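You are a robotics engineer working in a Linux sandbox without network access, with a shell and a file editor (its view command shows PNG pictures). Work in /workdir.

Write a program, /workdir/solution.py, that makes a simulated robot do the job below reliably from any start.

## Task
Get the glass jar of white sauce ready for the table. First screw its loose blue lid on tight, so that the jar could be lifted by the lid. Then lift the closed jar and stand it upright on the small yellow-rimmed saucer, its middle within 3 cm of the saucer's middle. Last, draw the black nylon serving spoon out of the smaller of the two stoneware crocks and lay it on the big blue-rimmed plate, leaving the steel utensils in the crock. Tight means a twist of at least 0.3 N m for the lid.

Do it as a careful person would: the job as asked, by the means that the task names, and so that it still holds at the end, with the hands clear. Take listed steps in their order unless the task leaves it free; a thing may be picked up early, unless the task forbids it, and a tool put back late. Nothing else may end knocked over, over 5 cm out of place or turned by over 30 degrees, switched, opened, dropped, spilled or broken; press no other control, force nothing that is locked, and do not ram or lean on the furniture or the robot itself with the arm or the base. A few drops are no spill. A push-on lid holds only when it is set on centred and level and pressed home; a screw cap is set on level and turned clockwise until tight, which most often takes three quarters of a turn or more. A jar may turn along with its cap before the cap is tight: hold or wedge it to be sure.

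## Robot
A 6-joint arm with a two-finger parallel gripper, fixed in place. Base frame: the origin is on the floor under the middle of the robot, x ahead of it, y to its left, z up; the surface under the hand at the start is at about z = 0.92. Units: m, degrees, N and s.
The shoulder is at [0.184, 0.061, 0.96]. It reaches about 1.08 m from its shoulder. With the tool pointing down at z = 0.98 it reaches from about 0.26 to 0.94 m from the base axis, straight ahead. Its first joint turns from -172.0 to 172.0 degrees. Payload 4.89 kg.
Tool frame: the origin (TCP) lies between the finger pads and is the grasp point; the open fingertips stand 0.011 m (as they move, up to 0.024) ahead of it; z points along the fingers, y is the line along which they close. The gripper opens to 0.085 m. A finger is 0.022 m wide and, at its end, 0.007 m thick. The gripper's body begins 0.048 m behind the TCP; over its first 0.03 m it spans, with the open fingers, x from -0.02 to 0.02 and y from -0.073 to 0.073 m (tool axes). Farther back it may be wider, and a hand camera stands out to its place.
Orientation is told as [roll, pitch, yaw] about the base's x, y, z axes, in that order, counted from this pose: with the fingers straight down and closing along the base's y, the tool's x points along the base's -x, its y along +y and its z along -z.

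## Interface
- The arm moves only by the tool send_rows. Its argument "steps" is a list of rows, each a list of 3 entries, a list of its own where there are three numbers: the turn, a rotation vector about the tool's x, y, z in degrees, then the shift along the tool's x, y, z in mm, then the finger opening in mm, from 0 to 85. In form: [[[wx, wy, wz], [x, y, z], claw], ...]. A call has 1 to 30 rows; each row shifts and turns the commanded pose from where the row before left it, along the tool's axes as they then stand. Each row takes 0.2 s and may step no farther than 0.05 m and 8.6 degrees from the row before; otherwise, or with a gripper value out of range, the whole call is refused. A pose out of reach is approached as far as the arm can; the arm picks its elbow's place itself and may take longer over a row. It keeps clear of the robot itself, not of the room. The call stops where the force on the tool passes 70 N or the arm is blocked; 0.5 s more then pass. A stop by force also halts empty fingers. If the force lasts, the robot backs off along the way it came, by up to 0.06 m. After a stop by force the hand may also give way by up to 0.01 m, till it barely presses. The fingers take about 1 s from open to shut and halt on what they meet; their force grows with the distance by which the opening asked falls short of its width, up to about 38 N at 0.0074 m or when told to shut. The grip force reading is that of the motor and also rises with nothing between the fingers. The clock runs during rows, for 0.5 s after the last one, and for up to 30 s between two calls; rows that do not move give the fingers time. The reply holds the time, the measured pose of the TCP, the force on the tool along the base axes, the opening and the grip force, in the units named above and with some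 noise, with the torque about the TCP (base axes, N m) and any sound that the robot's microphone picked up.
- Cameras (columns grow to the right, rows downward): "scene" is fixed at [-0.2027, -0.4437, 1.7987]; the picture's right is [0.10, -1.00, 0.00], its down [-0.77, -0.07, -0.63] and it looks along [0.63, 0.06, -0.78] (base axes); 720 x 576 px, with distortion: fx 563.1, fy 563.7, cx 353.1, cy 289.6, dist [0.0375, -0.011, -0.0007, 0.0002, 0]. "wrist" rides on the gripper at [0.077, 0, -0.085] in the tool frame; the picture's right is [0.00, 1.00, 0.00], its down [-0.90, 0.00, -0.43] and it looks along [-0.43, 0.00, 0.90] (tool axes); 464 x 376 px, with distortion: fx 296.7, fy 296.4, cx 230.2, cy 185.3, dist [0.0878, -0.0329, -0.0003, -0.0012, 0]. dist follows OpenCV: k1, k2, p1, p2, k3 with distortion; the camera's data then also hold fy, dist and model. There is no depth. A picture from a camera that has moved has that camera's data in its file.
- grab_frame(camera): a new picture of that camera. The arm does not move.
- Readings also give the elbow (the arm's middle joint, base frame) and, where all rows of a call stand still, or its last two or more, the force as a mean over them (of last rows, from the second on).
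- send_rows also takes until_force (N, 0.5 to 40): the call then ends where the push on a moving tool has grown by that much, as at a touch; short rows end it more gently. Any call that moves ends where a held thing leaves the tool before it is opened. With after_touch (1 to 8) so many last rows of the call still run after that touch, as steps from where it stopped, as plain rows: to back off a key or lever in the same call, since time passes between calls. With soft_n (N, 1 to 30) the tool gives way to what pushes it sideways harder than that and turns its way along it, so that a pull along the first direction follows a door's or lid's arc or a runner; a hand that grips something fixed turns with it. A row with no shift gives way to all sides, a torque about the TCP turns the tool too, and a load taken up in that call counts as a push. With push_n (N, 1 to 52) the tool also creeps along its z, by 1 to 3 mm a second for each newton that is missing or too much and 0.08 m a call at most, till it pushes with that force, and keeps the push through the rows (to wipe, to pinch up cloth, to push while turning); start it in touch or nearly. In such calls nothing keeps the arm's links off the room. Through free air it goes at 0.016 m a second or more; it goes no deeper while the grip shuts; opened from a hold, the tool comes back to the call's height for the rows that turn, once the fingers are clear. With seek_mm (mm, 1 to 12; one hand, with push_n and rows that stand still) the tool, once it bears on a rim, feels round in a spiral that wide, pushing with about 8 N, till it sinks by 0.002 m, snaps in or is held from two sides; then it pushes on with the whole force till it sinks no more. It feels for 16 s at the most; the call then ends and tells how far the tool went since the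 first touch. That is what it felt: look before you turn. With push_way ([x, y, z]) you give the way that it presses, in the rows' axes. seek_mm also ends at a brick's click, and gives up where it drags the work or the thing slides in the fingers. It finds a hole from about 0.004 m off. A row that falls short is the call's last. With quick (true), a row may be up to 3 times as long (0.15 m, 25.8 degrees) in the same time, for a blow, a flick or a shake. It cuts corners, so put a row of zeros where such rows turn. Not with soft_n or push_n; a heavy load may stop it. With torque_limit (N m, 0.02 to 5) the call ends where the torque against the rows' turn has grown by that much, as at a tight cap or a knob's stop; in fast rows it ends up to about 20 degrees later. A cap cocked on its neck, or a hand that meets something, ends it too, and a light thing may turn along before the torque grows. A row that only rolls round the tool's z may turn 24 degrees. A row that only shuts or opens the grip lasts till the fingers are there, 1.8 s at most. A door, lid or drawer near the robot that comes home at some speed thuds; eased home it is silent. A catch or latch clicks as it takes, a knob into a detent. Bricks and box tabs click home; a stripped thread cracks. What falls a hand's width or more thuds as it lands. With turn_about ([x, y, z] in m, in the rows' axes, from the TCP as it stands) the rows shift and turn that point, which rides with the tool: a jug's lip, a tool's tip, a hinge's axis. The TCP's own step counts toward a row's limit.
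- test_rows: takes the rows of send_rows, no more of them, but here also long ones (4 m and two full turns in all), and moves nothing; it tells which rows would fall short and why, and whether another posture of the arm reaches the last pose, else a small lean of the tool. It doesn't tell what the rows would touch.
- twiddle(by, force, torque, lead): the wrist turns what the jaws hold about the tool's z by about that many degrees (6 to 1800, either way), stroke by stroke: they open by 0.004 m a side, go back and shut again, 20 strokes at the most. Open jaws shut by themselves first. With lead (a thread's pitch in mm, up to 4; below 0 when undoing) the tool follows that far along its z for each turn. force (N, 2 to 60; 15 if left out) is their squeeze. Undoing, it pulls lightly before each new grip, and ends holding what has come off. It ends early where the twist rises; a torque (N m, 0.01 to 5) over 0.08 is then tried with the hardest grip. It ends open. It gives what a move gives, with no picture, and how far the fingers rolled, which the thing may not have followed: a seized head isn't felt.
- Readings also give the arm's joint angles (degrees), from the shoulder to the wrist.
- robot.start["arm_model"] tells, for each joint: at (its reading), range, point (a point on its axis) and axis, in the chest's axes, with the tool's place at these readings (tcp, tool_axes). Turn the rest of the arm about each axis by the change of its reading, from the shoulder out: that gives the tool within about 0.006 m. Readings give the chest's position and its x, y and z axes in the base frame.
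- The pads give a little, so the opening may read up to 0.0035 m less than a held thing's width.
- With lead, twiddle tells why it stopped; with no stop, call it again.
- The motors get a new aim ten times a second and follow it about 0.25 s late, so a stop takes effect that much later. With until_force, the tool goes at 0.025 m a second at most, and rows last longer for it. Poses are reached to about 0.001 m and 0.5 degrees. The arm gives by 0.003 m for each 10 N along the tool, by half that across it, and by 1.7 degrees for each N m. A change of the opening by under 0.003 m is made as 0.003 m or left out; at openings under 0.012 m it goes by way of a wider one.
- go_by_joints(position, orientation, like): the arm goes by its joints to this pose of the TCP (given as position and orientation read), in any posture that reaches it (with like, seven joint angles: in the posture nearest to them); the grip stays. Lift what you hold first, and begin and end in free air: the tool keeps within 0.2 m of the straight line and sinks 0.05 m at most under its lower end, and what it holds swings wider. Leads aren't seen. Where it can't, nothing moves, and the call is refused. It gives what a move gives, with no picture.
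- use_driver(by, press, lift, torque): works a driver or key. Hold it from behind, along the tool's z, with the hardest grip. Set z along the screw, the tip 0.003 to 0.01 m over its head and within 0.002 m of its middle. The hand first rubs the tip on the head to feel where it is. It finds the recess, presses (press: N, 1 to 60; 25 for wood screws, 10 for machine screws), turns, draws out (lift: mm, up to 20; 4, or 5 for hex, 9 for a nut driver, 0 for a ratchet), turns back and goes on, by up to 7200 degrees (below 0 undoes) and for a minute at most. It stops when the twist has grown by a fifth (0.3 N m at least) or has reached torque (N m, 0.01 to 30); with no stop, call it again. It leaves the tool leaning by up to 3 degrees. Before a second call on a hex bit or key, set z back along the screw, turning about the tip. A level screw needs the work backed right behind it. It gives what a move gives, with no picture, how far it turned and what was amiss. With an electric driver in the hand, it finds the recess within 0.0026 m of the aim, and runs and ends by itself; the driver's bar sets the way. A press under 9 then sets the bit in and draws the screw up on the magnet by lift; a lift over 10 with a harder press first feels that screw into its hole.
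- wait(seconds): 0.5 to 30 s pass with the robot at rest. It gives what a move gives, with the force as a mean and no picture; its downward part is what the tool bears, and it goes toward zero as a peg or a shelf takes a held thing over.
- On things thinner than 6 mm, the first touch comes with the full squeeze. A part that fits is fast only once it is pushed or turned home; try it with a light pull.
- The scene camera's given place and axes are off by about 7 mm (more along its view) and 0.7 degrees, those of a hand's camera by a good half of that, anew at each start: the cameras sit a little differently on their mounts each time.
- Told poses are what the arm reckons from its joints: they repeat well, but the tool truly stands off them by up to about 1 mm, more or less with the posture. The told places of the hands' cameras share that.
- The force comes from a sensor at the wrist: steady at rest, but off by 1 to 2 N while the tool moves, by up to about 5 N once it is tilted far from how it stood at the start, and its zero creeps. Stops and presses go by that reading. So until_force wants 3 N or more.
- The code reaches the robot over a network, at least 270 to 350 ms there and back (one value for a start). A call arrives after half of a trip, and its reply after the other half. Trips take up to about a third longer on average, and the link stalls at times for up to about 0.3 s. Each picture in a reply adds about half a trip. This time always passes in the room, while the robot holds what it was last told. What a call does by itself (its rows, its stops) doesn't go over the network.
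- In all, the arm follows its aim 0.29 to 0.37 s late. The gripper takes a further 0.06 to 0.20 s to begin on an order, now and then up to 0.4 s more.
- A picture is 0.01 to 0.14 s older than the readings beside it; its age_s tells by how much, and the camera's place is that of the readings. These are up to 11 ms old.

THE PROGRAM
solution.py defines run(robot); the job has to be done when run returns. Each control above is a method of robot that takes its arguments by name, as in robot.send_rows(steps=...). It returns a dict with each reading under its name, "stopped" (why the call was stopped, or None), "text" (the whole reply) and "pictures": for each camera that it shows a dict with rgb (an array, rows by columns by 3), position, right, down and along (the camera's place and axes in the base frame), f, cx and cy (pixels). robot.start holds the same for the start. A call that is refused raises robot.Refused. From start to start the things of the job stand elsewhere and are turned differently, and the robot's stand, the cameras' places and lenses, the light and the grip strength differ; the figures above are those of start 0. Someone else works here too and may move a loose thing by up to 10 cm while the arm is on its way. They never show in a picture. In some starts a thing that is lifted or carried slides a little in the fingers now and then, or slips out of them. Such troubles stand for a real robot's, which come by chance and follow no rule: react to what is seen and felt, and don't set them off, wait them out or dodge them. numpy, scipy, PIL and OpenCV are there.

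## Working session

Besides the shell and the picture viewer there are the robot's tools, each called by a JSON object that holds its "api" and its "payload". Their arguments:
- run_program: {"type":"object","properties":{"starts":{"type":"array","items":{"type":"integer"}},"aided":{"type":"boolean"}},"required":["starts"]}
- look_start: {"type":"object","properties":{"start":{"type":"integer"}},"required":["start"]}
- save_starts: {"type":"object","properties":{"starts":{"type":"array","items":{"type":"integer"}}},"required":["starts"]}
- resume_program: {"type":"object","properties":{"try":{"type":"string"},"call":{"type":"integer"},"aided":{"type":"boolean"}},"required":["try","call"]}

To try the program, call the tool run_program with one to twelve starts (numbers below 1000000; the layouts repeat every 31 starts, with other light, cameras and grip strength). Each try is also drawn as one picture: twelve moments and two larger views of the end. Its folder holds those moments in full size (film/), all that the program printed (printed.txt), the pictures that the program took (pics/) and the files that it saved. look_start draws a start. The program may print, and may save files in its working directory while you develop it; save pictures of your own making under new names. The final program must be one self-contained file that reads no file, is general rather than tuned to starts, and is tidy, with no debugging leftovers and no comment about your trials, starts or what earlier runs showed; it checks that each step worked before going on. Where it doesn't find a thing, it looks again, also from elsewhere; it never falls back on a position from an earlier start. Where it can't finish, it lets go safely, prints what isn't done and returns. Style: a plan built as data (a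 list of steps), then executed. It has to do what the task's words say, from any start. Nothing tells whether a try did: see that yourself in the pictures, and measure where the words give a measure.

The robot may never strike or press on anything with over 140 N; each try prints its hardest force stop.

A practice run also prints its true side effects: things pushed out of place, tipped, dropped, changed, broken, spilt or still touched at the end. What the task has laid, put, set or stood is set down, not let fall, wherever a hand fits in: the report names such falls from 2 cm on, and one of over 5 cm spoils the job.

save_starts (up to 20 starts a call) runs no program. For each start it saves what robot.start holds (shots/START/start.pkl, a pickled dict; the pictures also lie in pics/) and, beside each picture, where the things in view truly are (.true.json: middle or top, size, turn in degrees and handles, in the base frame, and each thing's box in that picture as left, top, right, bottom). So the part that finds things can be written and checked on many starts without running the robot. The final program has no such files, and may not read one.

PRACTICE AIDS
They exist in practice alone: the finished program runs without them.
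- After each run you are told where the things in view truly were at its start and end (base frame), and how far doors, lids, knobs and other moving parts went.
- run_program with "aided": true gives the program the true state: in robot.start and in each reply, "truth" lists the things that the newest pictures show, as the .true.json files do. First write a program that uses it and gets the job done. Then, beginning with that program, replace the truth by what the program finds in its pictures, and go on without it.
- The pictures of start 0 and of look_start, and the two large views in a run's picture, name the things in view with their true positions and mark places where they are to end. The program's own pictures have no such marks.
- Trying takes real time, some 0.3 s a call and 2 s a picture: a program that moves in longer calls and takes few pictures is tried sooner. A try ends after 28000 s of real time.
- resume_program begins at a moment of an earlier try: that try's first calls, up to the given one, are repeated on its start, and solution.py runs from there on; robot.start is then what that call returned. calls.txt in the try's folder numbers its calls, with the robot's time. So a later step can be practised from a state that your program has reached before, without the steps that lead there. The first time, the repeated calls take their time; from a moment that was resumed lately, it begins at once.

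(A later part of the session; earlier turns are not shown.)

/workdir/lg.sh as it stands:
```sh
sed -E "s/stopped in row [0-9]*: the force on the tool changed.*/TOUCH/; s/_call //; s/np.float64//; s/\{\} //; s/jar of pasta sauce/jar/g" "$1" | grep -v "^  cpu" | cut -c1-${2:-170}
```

```bash
cd /workdir; echo == 31; ./lg.sh runs/022_start31/log.txt 170 | sed -n '/STEP set the lid/,$p' | grep -v "push_n': 46} 3" | head -48; echo == 32; ./lg.sh runs/022_start32/log.txt 170 | sed -n '/mount/,$p' | uniq -c | head -60
```

```text
== 31
STEP set the lid on the jar
    18 t 94.6 p [0.4173, -0.6173, 1.1513] F [0.1, 0.6, 0.7] Tz -0.01 w 0.06 27.7 j7 42.0
    approach option 3 of 18 cpu 0.6
     moved lid [0.185, -0.452, 0.927] [0.418, -0.615, 1.138] 95.0 10
  look ['sight', 'set_lid_on_jar', 'g']
      locate JAR 0.78 [ 0.4498 -0.5621] err [-2.2  1.9]
    3 t 97.8 p [0.4246, -0.6172, 1.1524] F [0.0, 0.1, 0.5] Tz 0.01 w 0.06 27.1 j7 42.5
    approach option 0 of 18 cpu 0.9
     moved lid [0.418, -0.615, 1.138] [0.425, -0.615, 1.139] 95.0 10
  look ['sight', 'set_lid_on_jar', 'g']
      locate JAR_MOUTH 0.75 [ 0.4524 -0.5643] err [ 0.4 -0.3]
      hold 0.79 [-1.1  0.6  6.4] err [-0.9  1.1 -0.2]
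    4 t 100.0 p [0.4529, -0.5625, 1.1243] F [0.3, 0.2, 0.8] Tz 0.01 w 0.06 27.3 j7 49.1
     moved lid [0.425, -0.615, 1.139] [0.453, -0.563, 1.111] 95.0 0
  look ['confirm', 'set_lid_on_jar', 'g']
      locate JAR 0.83 [ 0.4536 -0.5608] err [1.6 3.2]
      hold 0.78 [-1.9 -0.6  8.4] err [-1.4 -0.9  2.1]
    3 t 102.1 p [0.4529, -0.5634, 1.1039] F [0.0, 0.0, 0.7] Tz 0.02 w 0.06 27.7 j7 49.1
    {'until_force': 4} 12 t 104.1 p [0.4529, -0.5632, 1.0981] F [0.3, -0.4, 0.9] Tz 0.0 w 0.06 27.2 j7 49.1 TOUCH
    {'push_n': 8, 'seek_mm': 5} 4 t 122.0 p [0.4481, -0.566, 1.0918] F [5.4, -0.7, 7.6] Tz 0.04 w 0.06 26.7 j7 48.2 the tool went since the first touch: [-0.0047, -0.0025
    1 t 123.9 p [0.448, -0.5659, 1.0918] F [0.4, -0.1, 0.8] Tz 0.01 w 0.0853 0.1 j7 48.1
    3 t 125.4 p [0.4471, -0.5656, 1.1258] F [0.4, -0.1, 0.2] Tz 0.0 w 0.0853 0.1 j7 48.4
STEP screw the lid tight
    6 t 129.3 p [0.4637, -0.4463, 1.2064] F [-0.1, -0.4, 0.5] Tz 0.01 w 0.0853 0.1 j7 38.1
    approach option 38 of 54 cpu 0.9
     moved lid [0.453, -0.563, 1.111] [0.452, -0.563, 1.077] 92.0 0
  look ['sight', 'sight_from_above', 'reach_round_lid']
      locate LID_ON_JAR 0.56 [ 0.4518 -0.5667] err [-0.2 -3.7]
    22 t 136.9 p [0.4518, -0.5662, 1.1138] F [0.6, 0.2, 1.0] Tz 0.01 w 0.0853 0.0 j7 -110.9
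    approach option 10 of 18 cpu 1.5
  look ['confirm', 'reach_round_lid', 'screw_lid_tight']
      locate LID_ON_JAR 0.81 [ 0.4535 -0.5636] err [ 1.5 -0.6]
    {'until_force': 5} 30 t 143.9 p [0.4521, -0.5664, 1.0388] F [0.1, 0.6, 1.5] Tz 0.02 w 0.0853 0.3 j7 -110.8 TOUCH
    {'push_n': 46} 6 t 146.0 p [0.4514, -0.5659, 1.0357] F [-2.1, 5.9, 45.2] Tz 0.01 w 0.0868 3.0 j7 -110.8
    {'push_n': 2} 6 t 167.3 p [0.4524, -0.5669, 1.0348] F [1.0, -1.2, 2.4] Tz -0.03 w 0.0853 0.9 j7 84.0
    7 t 169.5 p [0.4523, -0.5665, 1.1303] F [0.3, 0.0, 0.5] Tz 0.0 w 0.0853 0.1 j7 83.9
    5 t 172.3 p [0.3988, -0.5965, 1.1633] F [1.5, 0.2, 1.0] Tz 0.01 w 0.0853 0.0 j7 75.0
    approach option 0 of 54 cpu 0.6
     moved jar [0.452, -0.563, 0.999] [0.456, -0.566, 0.999] 44.0 0
     moved lid [0.452, -0.563, 1.077] [0.456, -0.566, 1.075] -106.0 0
  look ['sight', 'sight_from_above', 'reach_round_lid']
      locate LID_ON_JAR 0.80 [ 0.4564 -0.5666] err [ 0.4 -0.6]
SETBACK Setback('there is no clear way for the arm')
    1 t 175.1 p [0.3989, -0.5964, 1.1632] F [1.4, 0.8, 1.3] Tz 0.0 w 0.0853 0.1 j7 75.1
    1 t 176.2 p [0.3989, -0.5964, 1.1632] F [1.2, 0.3, 0.9] Tz 0.01 w 0.0853 0.0 j7 75.1
STEP screw the lid tight
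    3 t 177.9 p [0.4034, -0.5963, 1.1627] F [0.5, 0.0, 1.1] Tz 0.01 w 0.0853 0.1 j7 75.5
    approach option 0 of 54 cpu 0.0
== 32
      1       mount [  0.2   3.3 -10.4] [-0.38  0.55  0.31] err [-0.6 -0.6]
      1       crocks [0.66 0.67] {'crock': [0.691, -0.665], 'big crock': [0.838, -0.549]}
      1     1 t 77.9 p [0.3443, -0.3564, 0.9695] F [-0.1, -0.1, 0.3] Tz 0.01 w 0.0764 0.0 j7 -17.1
      1     1 t 79.2 p [0.3497, -0.3563, 0.9593] F [-0.2, -0.2, -0.1] Tz 0.0 w 0.0764 0.1 j7 -16.5
      1     {'until_force': 5} 7 t 81.6 p [0.3498, -0.356, 0.9396] F [0.0, 0.0, -0.2] Tz 0.01 w 0.0764 0.1 j7 -16.5
      1     1 t 83.9 p [0.3498, -0.356, 0.9399] F [-0.1, 0.1, -0.1] Tz 0.01 w 0.0604 21.1 j7 -16.5
      1     13 t 86.5 p [0.3496, -0.3562, 1.0586] F [0.2, 0.3, -0.4] Tz -0.03 w 0.0192 0.6 j7 -16.5 stopped in row 9: the held thing left the tool; the commanded pose is now the 
      1 SETBACK Setback('the held thing slipped out of the fingers')
      1     1 t 87.8 p [0.3492, -0.3561, 1.0585] F [0.0, -0.5, -0.4] Tz -0.03 w 0.0 16.5 j7 -16.6
      1     1 t 90.0 p [0.3492, -0.3561, 1.0586] F [-0.3, 0.1, -0.9] Tz -0.03 w 0.0851 0.1 j7 -16.6
      1     5 t 92.0 p [0.3493, -0.3564, 1.1297] F [-0.3, -0.1, -0.5] Tz -0.04 w 0.0851 0.0 j7 -16.6
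      1 STEP have the lid lie top up
      1     4 t 94.3 p [0.3888, -0.4036, 1.1626] F [0.0, 0.1, -0.1] Tz -0.02 w 0.0851 0.0 j7 -13.0
      1     approach option 0 of 54 cpu 0.0
      1   look ['sight', 'sight_from_above', 'lid_lies_open']
      1       locate LID 0.81 [ 0.2852 -0.4498] err [-65.8 -93.8]
      1     5 t 97.3 p [0.3233, -0.4974, 1.163] F [0.1, 0.5, 0.0] Tz 0.0 w 0.0851 0.0 j7 -22.4
      1     approach option 0 of 54 cpu 0.0
      1   look ['sight', 'sight_from_above', 'lid_lies_open']
      1       locate LID 0.80 [ 0.2873 -0.4482] err [-63.7 -92.2]
      1     1 t 100.2 p [0.3235, -0.4973, 1.1631] F [-0.1, 0.7, -0.3] Tz -0.01 w 0.004 0.1 j7 -22.4
      1     7 t 103.0 p [0.2875, -0.4481, 0.9734] F [0.1, -0.3, 0.0] Tz 0.01 w 0.004 0.1 j7 -15.4
      1     approach option 0 of 18 cpu 0.0
      1     {'until_force': 3} 12 t 106.4 p [0.2877, -0.4484, 0.9513] F [-0.4, -0.3, 0.2] Tz 0.0 w 0.004 0.1 j7 -15.4
      1     1 t 107.7 p [0.2877, -0.4483, 0.9783] F [-0.2, 0.2, -0.2] Tz -0.03 w 0.004 0.1 j7 -15.4
      1     1 t 110.2 p [0.2877, -0.4484, 0.9784] F [0.3, 0.3, -0.5] Tz -0.02 w 0.0851 0.0 j7 -15.4
      1   look ['confirm', 'lid_lies_open', 'turn_lid_top_up']
      1       locate LID 0.79 [ 0.2876 -0.4498] err [-63.4 -93.8]
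      1 SETBACK Setback('there is no clear way for the arm')
      1     1 t 112.8 p [0.2877, -0.4484, 0.9784] F [-0.1, 0.0, -0.6] Tz -0.03 w 0.0851 0.0 j7 -15.4
      1     11 t 116.0 p [0.2875, -0.4483, 1.1302] F [-0.3, 0.3, -0.3] Tz -0.02 w 0.0851 0.1 j7 -15.4
      1 STEP have the lid lie top up
      1     4 t 118.2 p [0.3151, -0.5029, 1.1636] F [-0.5, 0.7, -0.2] Tz -0.02 w 0.0851 0.0 j7 -12.5
      1     approach option 0 of 54 cpu 0.0
      1   look ['sight', 'sight_from_above', 'lid_lies_open']
      1       locate LID 0.80 [ 0.2871 -0.4493] err [-63.9 -93.3]
      1     1 t 121.1 p [0.3151, -0.5028, 1.1636] F [-0.6, 0.1, -0.6] Tz -0.03 w 0.0036 0.1 j7 -12.5
      1     7 t 123.9 p [0.287, -0.4492, 0.9736] F [0.1, -0.9, 0.4] Tz 0.01 w 0.0036 0.0 j7 -15.6
      1     approach option 0 of 18 cpu 0.0
      1     {'until_force': 3} 12 t 127.3 p [0.2872, -0.4495, 0.9515] F [0.1, 0.5, 0.4] Tz 0.02 w 0.0036 0.0 j7 -15.5
      1     1 t 128.6 p [0.287, -0.4492, 0.9785] F [0.4, -0.1, -0.7] Tz -0.02 w 0.0036 0.1 j7 -15.5
      1     1 t 131.1 p [0.287, -0.4493, 0.9785] F [0.3, -0.2, -0.8] Tz -0.02 w 0.0851 0.0 j7 -15.5
      1   look ['confirm', 'lid_lies_open', 'turn_lid_top_up']
      1       locate LID 0.77 [ 0.2878 -0.4503] err [-63.2 -94.3]
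      1 SETBACK Setback('there is no clear way for the arm')
      1     1 t 133.7 p [0.287, -0.4493, 0.9785] F [0.1, 0.2, -0.6] Tz -0.02 w 0.0851 0.0 j7 -15.5
      1     11 t 137.0 p [0.2871, -0.4487, 1.1306] F [-0.1, -0.1, -0.2] Tz -0.03 w 0.0851 0.0 j7 -15.5
      1 STEP have the lid lie top up
      1     4 t 139.2 p [0.315, -0.5039, 1.1637] F [-0.2, 0.7, 0.0] Tz 0.0 w 0.0851 0.1 j7 -12.5
      1     approach option 0 of 54 cpu 0.0
      1   look ['sight', 'sight_from_above', 'lid_lies_open']
      1       locate LID 0.80 [ 0.2875 -0.4485] err [-63.5 -92.5]
      1     1 t 142.3 p [0.315, -0.5038, 1.1638] F [-0.6, -0.1, -0.4] Tz -0.02 w 0.0044 0.0 j7 -12.6
      1     7 t 145.1 p [0.2873, -0.449, 0.9737] F [0.6, -0.3, 0.7] Tz 0.01 w 0.0044 0.1 j7 -15.5
      1     approach option 0 of 18 cpu 0.0
      1     {'until_force': 3} 12 t 148.5 p [0.2876, -0.4489, 0.9517] F [0.2, 0.0, 0.4] Tz 0.0 w 0.0044 0.1 j7 -15.5
      1     1 t 149.8 p [0.2873, -0.449, 0.9787] F [0.1, -0.4, -0.3] Tz -0.02 w 0.0044 0.0 j7 -15.5
      1     1 t 152.2 p [0.2873, -0.449, 0.9788] F [0.3, -0.2, -0.5] Tz -0.02 w 0.0851 0.1 j7 -15.5
      1   look ['confirm', 'lid_lies_open', 'turn_lid_top_up']
      1       locate LID 0.80 [ 0.2877 -0.4499] err [-63.3 -93.9]
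```

```bash
cd /workdir && wc -l src/*.py && cat src/a_head.py
```

```text
  351 src/a_head.py
   53 src/b_stub.py
  318 src/b_vision.py
  568 src/c_job.py
   46 src/z_debug.py
   46 src/z_eyes.py
 1382 total
"""Screw the lid on the sauce jar, stand the jar on the saucer, lay the black spoon on the plate.

All lengths are in metres and all angles in degrees, in the robot's base frame unless a name says
otherwise. The job is the list PLAN at the end of the file; run() works through it.
"""
from collections import Counter, namedtuple
from contextlib import suppress
from copy import copy

import cv2
import numpy as np
from scipy.ndimage import map_coordinates
from scipy.optimize import least_squares
from scipy.spatial.distance import cdist
from scipy.spatial.transform import Rotation

# ---------------------------------------------------------------- the things and the hand

COUNTER_Z = 0.92
LID_RADIUS, LID_HEIGHT = 0.0303, 0.014
JAR_RADIUS, JAR_HEIGHT, CLOSED_JAR_HEIGHT = 0.038, 0.158, 0.162
LID_RESTING_HEIGHT = 0.164              # top of a lid that sits on the neck, not yet screwed down
SAUCER_FLOOR, PLATE_FLOOR = 0.007, 0.010
SPOON_LENGTH = 0.338
BOWL_HALF = np.array([0.044, 0.0265, 0.0045])   # half length, width and thickness of the spoon's bowl
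NECK = 0.055                            # the spoon is held this far from the middle of its bowl
SMALL_CROCK_HEIGHT, CROCK_FLOOR_RADIUS = 0.191, 0.052
WALL_GAP = 0.085                        # the crocks' middles stand at least this far before the wall
MUGS_Z, MUGS_DEPTH = COUNTER_Z + 0.47, 0.13     # mugs hang on that wall from this height on

# The room that each thing takes up, as upright cylinders: (part, radius, bottom, top).
BULK = {
    "jar": [("jar", JAR_RADIUS, 0, 0.17)],
    "saucer": [("saucer", 0.07, 0, 0.019)],
    "plate": [("plate", 0.125, 0, 0.024)],
    "crock": [("crock", 0.068, 0, 0.195), ("utensils", 0.09, 0.19, 0.25), ("utensils", 0.12, 0.25, 0.32)],
    "big crock": [("big crock", 0.082, 0, 0.21), ("utensils", 0.12, 0.21, 0.35)],
}

OPEN, SHUT = 85, 0                      # finger openings, mm
PALM = 0.0475                           # the open hand bears on a lid this far behind the TCP
CAMERA_PLACE = np.array([0.077, 0.0, -0.085])
CAMERA_AXES = np.column_stack([[0, 1, 0], [-0.9035, 0, -0.4287], [-0.4287, 0, 0.9035]])
WORK_POSTURE = [-45, -5, 0, 80, 75, 90, 0]      # elbow up, wrist down, roll in mid range
TRAVEL_Z = COUNTER_Z + 0.210            # the hand and a held lid pass over the jar at this height
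HIGH_Z = COUNTER_Z + 0.39               # and over the utensils in the crocks at this one

TIGHT = 0.38                            # N m; the 0.3 that is asked for, with a margin
PALM_PUSH = 46                          # N; keeps the jar from turning along up to about 0.55 N m

UP = np.array([0.0, 0.0, 1.0])


class Setback(Exception):
    """A step did not work. `resume` names the step to go back to (default: the same one)."""

    def __init__(self, message, resume=None):
        super().__init__(message)
        self.resume = resume


# ---------------------------------------------------------------- geometry

Pose = namedtuple("Pose", "p R")        # place of the TCP; the tool's axes as columns
TOOL_DOWN = np.diag([-1.0, 1.0, -1.0])


def unit(v):
    v = np.asarray(v, float)
    return v / np.linalg.norm(v)


def turn(axis, degrees):
    return cv2.Rodrigues(unit(axis) * np.radians(degrees))[0]


def angle_between(R1, R2):
    return np.degrees(Rotation.from_matrix(R1.T @ R2).magnitude())


def at(xy, z):
    return np.array([xy[0], xy[1], z], float)


def heading(degrees):
    return np.array([np.cos(np.radians(degrees)), np.sin(np.radians(degrees)), 0.0])


def bearing(v):
    return np.degrees(np.arctan2(v[1], v[0]))


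def wrapped(degrees):
    return (degrees + 180) % 360 - 180


def gap(a, b):
    """Level distance between two places."""
    return float(np.hypot(a[0] - b[0], a[1] - b[1]))


def basis(first, towards):
    """Right-handed axes: the first as given, the second as near to `towards` as it can be."""
    x = unit(first)
    y = unit(towards - x * (x @ towards))
    return np.column_stack([x, y, np.cross(x, y)])


def tool_axes(z, x_towards):
    return basis(z, x_towards)[:, [1, 2, 0]]


def down(side, lean=0):
    """Fingers down, with the hand's camera on the bearing `side`; a lean tips them towards that side."""
    return tool_axes(-UP, heading(side)) @ turn([0, 1, 0], lean)


def shifted(pose, shift):
    return Pose(pose.p + shift, pose.R)


def camera_at(place, R):
    return Pose(place - R @ CAMERA_PLACE, R)


def camera_over(xy, z, side, lean=10, roll=0):
    """The hand's camera straight above a place; the lean brings that place well into its picture."""
    return camera_at(at(xy, z), down(side, lean) @ turn([1, 0, 0], roll))


def camera_facing(place, target):
    """The hand's camera aimed at a target, hanging under the hand."""
    along, lower, right = basis(target - place, UP).T
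    axes = np.column_stack([-right, lower, along])
    return camera_at(place, Rotation.from_matrix(axes @ CAMERA_AXES.T).as_matrix())


def backed(pose, distance):
    return shifted(pose, -distance * pose.R[:, 2])


def at_height(pose, z):
    return Pose(at(pose.p, z), pose.R)


def raised(pose, z):
    return at_height(pose, max(pose.p[2], z))


def swung(pose, centre, R):
    return Pose(centre + R @ (pose.p - centre), R @ pose.R)


def line(start, goal, step=0.04, swing=8.0, long_way=False, around=None):
    """Poses on the way to the goal, each at most `step` and `swing` from the one before.

    The way is straight, or else an arc about the upright through the place `around`.
    """
    sweep, centre = 0.0, start.p
    if around is not None:
        sweep, centre = wrapped(bearing(goal.p - around) - bearing(start.p - around)), around
    goal = swung(goal, centre, turn(UP, -sweep))
    rotation = Rotation.from_matrix(start.R.T @ goal.R).as_rotvec()
    if long_way:
        rotation = rotation * (1 - 2 * np.pi / max(np.linalg.norm(rotation), 1e-6))
    shift = goal.p - start.p
    length = np.hypot(np.linalg.norm(shift), np.radians(sweep) * max(gap(start.p, centre), gap(goal.p, centre)))
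    count = int(np.ceil(max(1, length / step, (np.degrees(np.linalg.norm(rotation)) + abs(sweep)) / swing)))
    return [swung(Pose(start.p + shift * t, start.R @ cv2.Rodrigues(rotation * t)[0]), centre, turn(UP, sweep * t))
            for t in np.arange(1, count + 1) / count]


def polyline(poses, **pace):
    return [pose for a, b in zip(poses, poses[1:]) for pose in line(a, b, **pace)]


def beads(a, b, count, radius):
    """Balls (x, y, z, radius) along a rod."""
    return np.column_stack([np.linspace(a, b, count), np.full(count, radius)])


def seen_from(frame, pose):
    return Pose(frame.R.T @ (pose.p - frame.p), frame.R.T @ pose.R)


def placed(balls, pose):
    return np.column_stack([balls[:, :3] @ pose.R.T + pose.p, balls[:, 3]])


# ---------------------------------------------------------------- the arm

def fingertips(opening):
    """How far the fingertips stand ahead of the TCP at this opening (m)."""
    return float(np.interp(opening, [0, 0.02, 0.042, 0.06, 0.07, 0.085],
                           [0.024, 0.024, 0.022, 0.0187, 0.016, 0.011]))


def hand_balls(opening):
    """The hand and its camera as balls in the tool frame."""
    half = opening / 2
    finger = [(0, half + 0.004, 0.008, 0.012), (0, half + 0.012, -0.025, 0.018),
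              (0, 0.04 + 0.3 * half, -0.065, 0.022)]
    body = [(0, 0, -0.09, 0.04), (0, 0, -0.14, 0.045), (0, 0, -0.19, 0.045),
            (0.082, 0, -0.097, 0.028), (0.06, 0, -0.118, 0.02)]
    return np.array(finger + [(x, -y, z, r) for x, y, z, r in finger] + body)


class Linkage:
    """The arm's kinematics, to foresee reach, joint limits and where the links will be."""

    def __init__(self, start):
        model = start["arm_model"]
        origin, axes = np.array(start["chest position"]), np.array(start["chest axes"]).T
        self.zero = np.array(model["at"])
        self.low, self.high = np.array(model["range"]).T
        self.points = np.array(model["point"]) @ axes.T + origin
        self.axes = np.array(model["axis"]) @ axes.T
        self.tool = Pose(axes @ model["tcp"] + origin, axes @ np.array(model["tool_axes"]).T)
        self.foot = at(self.points[0], 0)

    def forward(self, joints):
        """The tool's pose, and a point and the direction of each joint's axis."""
        R, t, points, axes = np.eye(3), np.zeros(3), [], []
        for point, axis, angle in zip(self.points, self.axes, np.radians(joints - self.zero)):
            points.append(R @ point + t)
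            axes.append(R @ axis)
            Q = cv2.Rodrigues(axes[-1] * angle)[0]
            R, t = Q @ R, Q @ (t - points[-1]) + points[-1]
        return Pose(R @ self.tool.p + t, R @ self.tool.R), np.array(points), np.array(axes)

    def play(self, joints):
        """How far the joints are from their ends, and the wrist from flipping over (degrees)."""
        ends = np.minimum(joints - self.low, self.high - joints)[self.high > self.low]
        return min(ends.min(), 80 - abs(joints[5] - 90))

    def inverse(self, pose, joints):
        """Joint angles for the pose, near the given ones; None where it is out of reach."""
        joints = np.array(joints, float)
        for _ in range(40):
            now, points, axes = self.forward(joints)
            error = np.r_[pose.p - now.p, 0.3 * Rotation.from_matrix(pose.R @ now.R.T).as_rotvec()]
            if np.linalg.norm(error) < 1e-3:
                return joints if self.play(joints) > 0 else None
            J = np.vstack([np.cross(axes, now.p - points).T, 0.3 * axes.T])
            change = J.T @ np.linalg.solve(J @ J.T + 1e-4 * np.eye(6), error)
            joints += np.degrees(change) / max(1.0, np.abs(change).max() / 0.3)
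        return None

    def balls(self, joints):
        """The column and long links, and the wrist, as balls."""
        _, points, axes = self.forward(np.array(joints, float))
        shoulder, elbow, wrist1, wrist2, wrist3 = points[2:]
        across = axes[1]
        links = np.vstack([beads(points[0] - 0.15 * UP, points[0], 3, 0.08),
                           beads(shoulder, elbow, 9, 0.062),
                           beads(elbow - 0.13 * across, wrist1, 9, 0.05)])
        wrist = np.vstack([beads(wrist1 - 0.02 * across, wrist2, 4, 0.05), beads(wrist2, wrist3, 3, 0.05)])
        return links, wrist


class Arm:
    """Sends poses to the robot as rows and keeps track of the commanded pose and the readings."""

    def __init__(self, robot):
        self.robot = robot
        self.linkage = Linkage(robot.start)
        self.reading = robot.start
        self.aim = self.pose
        self.opening = round(min(OPEN, 1000 * self.width))

    @property
    def pose(self):
        R = Rotation.from_euler("xyz", self.reading["orientation"], degrees=True).as_matrix()
        return Pose(np.array(self.reading["position"]), R @ TOOL_DOWN)

    @property
    def joints(self):
        return np.array(self.reading["joint angles"])

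    @property
    def width(self):
        return self.reading["gripper_width"]

    @property
    def twist(self):
        """The torque against a clockwise turn of the downward tool (N m)."""
        return self.reading["ft_torque"][2]

    def _call(self, rows, aim, **options):
        self.reading = self.robot.send_rows(steps=rows, **options)
        pose = self.pose
        stopped = self.reading["stopped"]
        give = 0.002 + 0.0004 * np.linalg.norm(self.reading["force"])
        near = np.linalg.norm(pose.p - aim.p) < give and not stopped and "push_n" not in options
        self.aim = Pose(aim.p if near else pose.p, aim.R if angle_between(aim.R, pose.R) < 0.9 else pose.R)
        if stopped and "left the tool" in stopped and self.opening == SHUT:
            raise Setback("the held thing slipped out of the fingers")
        return stopped

    def _rows(self, poses):
        return [[Rotation.from_matrix(last.R.T @ pose.R).as_rotvec(degrees=True).tolist(),
                 (1000 * last.R.T @ (pose.p - last.p)).tolist(), self.opening]
                for last, pose in zip([self.aim] + poses, poses)]

    def can_follow(self, poses):
        """Whether the robot finds these poses within reach and clear of its own body."""
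        some = [poses[k] for k in np.linspace(0, len(poses) - 1, min(len(poses), 30)).round().astype(int)]
        return "row" not in str(self.robot.test_rows(steps=self._rows(some)).get("would fall short"))

    def send(self, poses, **options):
        """Go through the poses; gives the reason where the robot stopped short of the last."""
        for first in range(0, len(poses), 30):
            some = poses[first:first + 30]
            stopped = self._call(self._rows(some), some[-1], **options)
            if stopped:
                return stopped
        return None

    def follow(self, poses):
        stopped = self.send(poses)
        if stopped or np.linalg.norm(self.pose.p - poses[-1].p) > 0.008:
            raise Setback(f"the arm did not get where it was sent ({stopped or 'it fell short'})")

    def go(self, goal, **pace):
        self.follow(line(self.aim, goal, **pace))

    def feel(self, shift, force, step=0.003):
        """Move by at most `shift` until something pushes back; tells whether it did."""
        return bool(self.send(line(self.aim, shifted(self.aim, shift), step), until_force=force))

    def press(self, push, degrees=0.0, rows=6, **options):
        """Push along the tool's z while rolling round it (clockwise, seen from above)."""
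        aim = Pose(self.aim.p, self.aim.R @ turn(UP, degrees))
        return self._call([[[0, 0, degrees / rows], [0, 0, 0], self.opening]] * rows, aim, push_n=push, **options)

    def fingers(self, opening):
        self.opening = opening
        self._call([[[0, 0, 0], [0, 0, 0], opening]], self.aim)

    def burden(self):
        """The weight that the resting tool bears (N)."""
        self.reading = self.robot.wait(seconds=1.0)
        return -self.reading["force"][2]

    def change_posture(self, goal, joints):
        angles = Rotation.from_matrix(goal.R @ TOOL_DOWN).as_euler("xyz", degrees=True)
        self.reading = self.robot.go_by_joints(position=goal.p.tolist(), orientation=angles.tolist(),
                                               like=[float(j) for j in joints])
        self.aim = self.pose
```

```bash
cd /workdir && cat src/b_vision.py
```

```text
# ---------------------------------------------------------------- seeing

# A round, upright thing: the map in which it stands out, and the lower and the upper rim of its
# outline in pictures, as (radius, height over the counter).
Shape = namedtuple("Shape", "tone lower upper")

LID = Shape("blue", (0.0294, -0.003), (0.0292, 0.0115))
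LID_ON_JAR = Shape("blue", (0.0294, 0.1465), (0.0292, 0.161))
JAR = Shape("bright", (0.037, 0.004), (0.036, 0.11))
JAR_MOUTH = Shape("bright", (0.024, 0.14), (0.024, 0.14))
SAUCER = Shape("bright", (0.0695, 0.014), (0.0695, 0.014))
PLATE = Shape("bright", (0.123, 0.02), (0.123, 0.02))
CROCK = Shape("tan", (0.064, 0.002), (0.066, 0.15))
BIG_CROCK = Shape("tan", (0.078, 0.002), (0.08, 0.16))

LIKELY = 0.45                           # a thing counts as seen where this share of its outline shows
BANDS = (10, 6, 4)                      # pixels within which edges are sought, pass by pass
BLUR = 0.3                              # pixels by which a light thing spreads over a dark ground
MOUNT_SPREAD = np.array([0.004] * 3 + [0.007] * 3)      # how far the camera may sit off (m, rad)


class View:
    """A picture of the hand's camera, as maps in which a step of 1 is a clear contrast."""

    def __init__(self, picture, camera, hand, screen):
        self.camera, self.hand = camera, hand
        self.told = Pose(np.array(picture["position"]),
                         np.column_stack([picture["right"], picture["down"], picture["along"]]))
        self.K = np.array([[picture["f"], 0, picture["cx"]], [0, picture["fy"], picture["cy"]], [0, 0, 1]])
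        self.dist = np.array(picture["dist"], float)
        rgb = cv2.GaussianBlur(np.asarray(picture["rgb"], np.float32), (0, 0), 0.8)
        lit = rgb[rgb.min(2) >= np.median(rgb.min(2))] + 1
        red, green, blue = np.moveaxis(rgb / np.median(lit / lit[:, 1:2], 0), 2, 0)
        self.maps = {"bright": np.log(rgb.max(2) + 15) / 0.45,
                     "blue": np.clip((blue - 1.08 * red - 5) / 22, 0, 1),
                     "tan": (green - blue) / (green + blue + 25) / 0.1}
        self.sharp = {"bright": [rgb.max(2)], "blue": [blue - red, 0.7 * blue], "tan": [green - blue]}
        self.size = np.array(red.shape[::-1])
        self.clear = self.clear_of(screen)

    def clear_of(self, balls):
        """Which pixels are not covered by these balls (given in the tool frame)."""
        columns, rows = np.meshgrid(*(np.arange(0, n, 4.0) for n in self.size))
        camera = seen_from(self.hand, self.pose())
        rays = self.rays(np.stack([columns, rows], -1)) @ camera.R.T
        rays /= np.linalg.norm(rays, axis=-1, keepdims=True)
        towards = balls[:, :3] - camera.p
        covered = rays @ towards.T > np.sqrt(np.maximum(np.sum(towards ** 2, 1) - balls[:, 3] ** 2, 0))
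        return cv2.dilate(covered.any(-1).astype(np.uint8), np.ones((3, 3), np.uint8)) == 0

    def pose(self, mount=None):
        """Where the camera truly was, given how it sits on its mount."""
        mount = self.camera.mount if mount is None else mount
        return Pose(self.told.p + self.told.R @ mount[:3], self.told.R @ cv2.Rodrigues(mount[3:])[0])

    def rays(self, pixels):
        flat = cv2.undistortPoints(pixels.reshape(-1, 1, 2).astype(float), self.K, self.dist).reshape(pixels.shape)
        return np.concatenate([flat, np.ones(flat.shape[:-1] + (1,))], -1)

    def project(self, points):
        """The pixels of these places; far outside the picture for places that the camera cannot see."""
        pose = self.pose()
        X, Y, Z = np.moveaxis((points - pose.p) @ pose.R, -1, 0)
        x, y = X / np.maximum(Z, 1e-3), Y / np.maximum(Z, 1e-3)
        r2 = np.minimum(x * x + y * y, 2.0)
        k1, k2, p1, p2, k3 = self.dist
        radial = 1 + r2 * (k1 + r2 * (k2 + r2 * k3))
        u = x * radial + 2 * p1 * x * y + p2 * (r2 + 2 * x * x)
        v = y * radial + 2 * p2 * x * y + p1 * (r2 + 2 * y * y)
        return np.stack([u, v], -1) * np.diag(self.K)[:2] + self.K[:2, 2]

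    def shows(self, pixels):
        inside = np.all((pixels >= 1) & (pixels < self.size - 2), -1)
        cells = (np.clip(pixels, 0, self.size - 1) / 4).astype(int)
        return inside & self.clear[cells[..., 1], cells[..., 0]]


def sample(image, pixels):
    return map_coordinates(image, [pixels[..., 1], pixels[..., 0]], order=1, mode="nearest")


def outline(shape, places, eye, count):
    """A shape's outline at each place, as seen from the eye.

    Gives, for each of its points, the spot on the axis, the way out from it, the radius there
    and whether it does lie on the outline.
    """
    (r0, z0), (r1, z1) = shape.lower, shape.upper
    offset = (eye - places)[:, None]
    distance, facing = np.hypot(offset[..., 0], offset[..., 1]), np.arctan2(offset[..., 1], offset[..., 0])
    tangent = np.arccos(np.minimum(r1 / np.maximum(distance, 1e-6), 1))
    around = np.linspace(-np.pi, np.pi, count, endpoint=False) + 0 * tangent
    levels = np.linspace(0, 1, int(count * (z1 - z0) / (8 * r1)) + 2)[1:-1] + 0 * tangent
    angles = facing + np.hstack([around, tangent + 0 * levels, -tangent + 0 * levels])
    share = np.hstack([np.abs(around) >= tangent, levels, levels])
    counts = np.hstack([np.ones(around.shape, bool)] + [(distance > 2 * r1) & (levels > 0)] * 2)
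    axis = places[:, None] + (COUNTER_Z + z0 + share * (z1 - z0))[..., None] * UP
    return axis, np.stack([np.cos(angles), np.sin(angles), 0 * angles], -1), r0 + share * (r1 - r0), counts


def likeness(shape, views, places, band, doubt):
    """For each place, the share of the shape's outline there that the pictures bear out."""
    support, seen = np.zeros(len(places)), np.zeros(len(places))
    for view in views:
        middles = view.project(places + (COUNTER_Z + shape.lower[1]) * UP)
        near = np.flatnonzero(np.all(np.abs(middles - view.size / 2) < 0.7 * view.size, 1))
        axis, out, radius, counts = outline(shape, places[near], view.pose().p, 32)
        inner, outer = (view.project(axis + (radius + step)[..., None] * out) for step in (-band, band))
        counts &= view.shows(inner) & view.shows(outer)
        tone = view.maps[shape.tone]
        support[near] += np.sum(counts * np.clip(sample(tone, inner) - sample(tone, outer), -1, 1), 1)
        seen[near] += counts.sum(1)
    return support / (seen + doubt)


def grid(middle, reach, step):
    x, y = np.meshgrid(*[np.arange(-reach, reach + step / 2, step)] * 2)
    return at(middle, 0) + np.column_stack([x.ravel(), y.ravel(), 0 * x.ravel()])[np.hypot(x, y).ravel() <= reach]


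Edges = namedtuple("Edges", "view rays z radius")


def edges(shape, view, place, band):
    """The steepest steps in the picture across the shape's outline, within a band of pixels."""
    eye = view.pose().p
    axis, out, radius, counts = (part[0] for part in outline(shape, place[None], eye, 120))
    steps = np.linspace(-band, band, 41) * np.linalg.norm(axis - eye, axis=1).mean() / view.K[0, 0]
    pixels = view.project(axis[:, None] + (radius[:, None] + steps)[..., None] * out[:, None])
    images = view.sharp[shape.tone] if band == BANDS[-1] else [view.maps[shape.tone]]
    drop = np.max([-np.gradient(sample(image, pixels), axis=1) for image in images], 0)
    peak = np.argmax(drop, 1)
    weights = np.maximum(drop - 0.6 * drop.max(1, keepdims=True), 0) * (np.abs(np.arange(41) - peak[:, None]) < 50 / band)
    tone = sample(view.maps[shape.tone], pixels)
    counts &= view.shows(pixels).all(1) & (peak > 1) & (peak < 39) & (np.ptp(tone, axis=1) > 0.3) & weights.any(1)
    found = np.sum(pixels * weights[..., None], 1)[counts] / weights[counts].sum(1, keepdims=True)
    rays = view.rays(found) if len(found) else np.zeros((0, 3))
    return Edges(view, rays, axis[counts, 2] - place[2], radius[counts])


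def misfit(found, place, mount=None):
    """By how many pixels these edges lie outside the outline of a shape at that place."""
    pose = found.view.pose(mount)
    rays = found.rays @ pose.R.T
    depth = (found.z + place[2] - pose.p[2]) / rays[:, 2]
    spots = pose.p + depth[:, None] * rays - place
    out = spots[:, :2] / np.hypot(spots[:, :1], spots[:, 1:2])
    slant = np.hypot(1, np.sum(out * rays[:, :2], 1) / rays[:, 2])
    return (np.hypot(spots[:, 0], spots[:, 1]) - found.radius) / slant * found.view.K[0, 0] / depth - BLUR


def robust_fit(residuals, first, scale):
    return least_squares(residuals, first, loss="cauchy", f_scale=0.7, x_scale=scale).x


def polish(shape, views, place, free=2):
    """Fit a shape's place (with three free values: its height too) to the edges in the pictures."""
    place = np.array(place, float)
    for band in BANDS:
        found = [edges(shape, view, place, band) for view in views]
        if sum(len(part.z) for part in found) < 20:
            return None
        place[:free] = robust_fit(lambda x: np.concatenate([misfit(part, np.r_[x, place[free:]]) for part in found]),
                                  place[:free], 0.001)
    return place


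def centre_of_rings(shape, views, place):
    """The place about which the rings of a jar, seen from straight above, run most truly."""
    spokes = np.array([heading(angle) for angle in range(0, 360, 5)])
    rings = np.arange(0.018, 0.04, 0.0004)[:, None, None] * spokes + (COUNTER_Z + shape.upper[1]) * UP
    for reach, step in ((0.007, 0.001), (0.001, 0.0002)):
        places = grid(place, reach, step)
        tones = sample(views[0].maps[shape.tone], views[0].project(places[:, None, None] + rings))
        steps = np.clip(np.diff(tones, axis=1), -0.3, 0.3)
        place = places[np.argmax(np.sum(steps.mean(2) ** 2, 1))]
    return place


def locate(shape, views, near):
    """The place of a thing that is thought to stand near the given one; None if it does not show."""
    places = grid(near, 0.13, 0.004)
    scores = likeness(shape, views, places, 0.006, doubt=8)
    if scores.max() < LIKELY:
        return None
    return (centre_of_rings if shape is JAR_MOUTH else polish)(shape, views, places[np.argmax(scores)])


def find_crocks(views, foot):
    """The two crocks by name, told apart by which size fits where; empty unless both show."""
    places = grid(foot, 1.05, 0.008)
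    small, big = (likeness(shape, views, places, 0.007, doubt=14) for shape in (CROCK, BIG_CROCK))
    here = np.linalg.norm(places - places[np.argmax(small + big)], axis=1) < 0.1
    small, big = max((small * here, big * ~here), (small * ~here, big * here),
                     key=lambda pair: pair[0].max() + pair[1].max())
    found = {"crock": polish(CROCK, views, places[np.argmax(small)]),
             "big crock": polish(BIG_CROCK, views, places[np.argmax(big)])}
    return found if min(small.max(), big.max()) > LIKELY and all(p is not None for p in found.values()) else {}


def find_thing(shape, views, foot, crocks, needed):
    """Search the whole counter, but for where the crocks stand, for a shape."""
    places = grid(foot, 1.0, 0.008)
    places = places[cdist(places, crocks).min(1) > 0.06 + shape.lower[0]]
    scores = likeness(shape, views, places, 0.007, doubt=14)
    return polish(shape, views, places[np.argmax(scores)]) if scores.max() > needed else None


def lid_in_hand(view):
    """The middle of the held lid's top in the tool frame."""
    upright = Pose(at((0, 0), COUNTER_Z + LID_HEIGHT), TOOL_DOWN)
    camera = seen_from(view.hand, view.told)
    view = copy(view)
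    view.hand, view.told = upright, Pose(upright.p + upright.R @ camera.p, upright.R @ camera.R)
    view.clear = view.clear_of(np.array([[0, y, 0.008, 0.015] for y in (-0.036, 0.036)]))
    places = np.vstack([grid((0, 0), 0.014, 0.002) + z * UP for z in np.arange(-0.016, 0.022, 0.002)])
    scores = likeness(LID, [view], places, 0.003, doubt=4)
    place = polish(LID, [view], places[np.argmax(scores)], free=3)
    if scores.max() < LIKELY or place is None:
        raise Setback("the lid does not show between the fingers")
    return upright.R.T @ place


def spoon_likeness(views, bowls, axes, band):
    """How well the pictures bear out a black spoon with its bowl at each place and with these axes."""
    angles = np.linspace(0, 2 * np.pi, 20, endpoint=False)
    circle = np.column_stack([np.cos(angles), np.sin(angles)])
    support, seen = 0.0, 0.0
    for view in views:
        middle = view.project(bowls)[:, None]
        spans = np.swapaxes(axes, 1, 2) * BOWL_HALF[:, None]
        spans = (view.project(bowls[:, None] + spans) - view.project(bowls[:, None] - spans)) / 2
        ellipse = np.linalg.cholesky(np.swapaxes(spans, 1, 2) @ spans + 1e-6 * np.eye(2))
        rim, out = circle @ np.swapaxes(ellipse, 1, 2), circle @ np.linalg.inv(ellipse)
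        out /= np.linalg.norm(out, axis=2, keepdims=True)
        inner = middle + rim * (1 - np.minimum(0.7, band / np.sum(rim * out, 2, keepdims=True)))
        outer = middle + rim + band * out
        handle = view.project(bowls[:, None] - np.array([0.05, 0.058, 0.066])[:, None] * axes[:, None, :, 0])
        across = spans[:, :1, ::-1] * [1, -1] / np.linalg.norm(spans[:, :1], axis=2, keepdims=True)
        across *= band + 0.2 * np.linalg.norm(across @ ellipse, axis=2, keepdims=True)
        inner, outer = np.hstack([inner, handle, handle]), np.hstack([outer, handle + across, handle - across])
        counts = view.shows(inner) & view.shows(outer)
        tone = view.maps["bright"]
        support += np.sum(counts * np.tanh(sample(tone, outer) - sample(tone, inner)), 1)
        seen += counts.sum(1)
    return support / np.maximum(seen, 20 * len(views))


def refit_spoon(views, spoon, spread=0.003):
    """Improve a spoon's pose by trying ever smaller changes to it; gives the score too."""
    chance = np.random.default_rng(0)
    for scale in np.geomspace(1, 0.1, 14):
        changes = chance.normal(size=(400, 6)) * scale * spread * [1, 1, 1, 60, 25, 25]
        changes[0] = 0
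        bowls = spoon.p + changes[:, :3]
        axes = spoon.R @ Rotation.from_rotvec(changes[:, 3:]).as_matrix()
        scores = spoon_likeness(views, bowls, axes, band=2.0)
        spoon = Pose(bowls[np.argmax(scores)], axes[np.argmax(scores)])
    return scores.max(), spoon


def find_spoon(views, crock):
    """The black spoon that leans in the crock: the middle of its bowl and its axes (length, width, face)."""
    places = grid(crock, 0.12, 0.005)
    leaning = (places - crock) * (1 + CROCK_FLOOR_RADIUS / np.linalg.norm(places - crock + 1e-6, axis=1)[:, None])
    reach = SPOON_LENGTH - BOWL_HALF[0]
    rise = np.sqrt(reach ** 2 - np.sum(leaning ** 2, 1))[:, None] * UP
    bowls = places + rise + (COUNTER_Z + 0.008) * UP
    upright = np.array([basis(axis, np.array([1.0, 0, 0])) for axis in leaning + rise])
    tries = [(bowls + lift * UP, upright @ turn([1, 0, 0], roll)) for roll in range(0, 180, 20) for lift in (0, 0.01)]
    bowls, axes = (np.concatenate(part) for part in zip(*tries))
    scores = spoon_likeness(views, bowls, axes, band=4.0)
    fits = []
    for _ in range(3):
        best = np.argmax(scores)
        fits.append(refit_spoon(views, Pose(bowls[best], axes[best]), spread=0.005))
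        scores[np.linalg.norm(bowls - bowls[best], axis=1) < 0.025] = -1
    score, spoon = max(fits, key=lambda fit: fit[0])
    return spoon if score > LIKELY + 0.1 else None


def spoon_lies_on(plate, view):
    """Whether something black and as big as the spoon covers part of the plate's floor."""
    pixels = view.project(grid(plate, 0.1, 0.002) + (COUNTER_Z + PLATE_FLOOR) * UP)
    tones = sample(view.maps["bright"], pixels[view.shows(pixels)])
    return np.mean(tones < np.median(tones) - 1.2) > 0.035


class Camera:
    """The hand's camera, and what is known of how it sits on its mount."""

    def __init__(self, robot, arm):
        self.robot, self.arm = robot, arm
        self.mount = np.zeros(6)

    def look(self, load=()):
        picture = self.robot.grab_frame(camera="wrist")["pictures"]["wrist"]
        return View(picture, self, self.arm.pose, np.vstack([hand_balls(self.arm.width)[:-2], *load]))

    def calibrate(self, views, near):
        """Fit the mount and the lid's place to views of the lid from several sides; gives that place."""
        def residuals(x):
            return np.concatenate([misfit(part, at(x[6:], 0), x[:6]) for part in found] + [x[:6] / MOUNT_SPREAD])

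        before, places = self.mount, [locate(LID, [view], near) for view in views]
        if all(place is not None for place in places):
            x = np.r_[before, np.mean(places, 0)[:2]]
            for band in BANDS:
                found = [edges(LID, view, place, band) for view, place in zip(views, places)]
                x = robust_fit(residuals, least_squares(residuals, x, x_scale=0.001).x, 0.001)
                self.mount, places = x[:6], [at(x[6:], 0)] * len(views)
            misfits = [np.abs(misfit(part, places[0])) for part in found]
            if all(np.sum(part < 1) > 50 for part in misfits) and np.all(np.abs(self.mount) < 5 * MOUNT_SPREAD):
                return places[0]
        self.mount = before
        raise Setback("the views of the lid do not agree")
```

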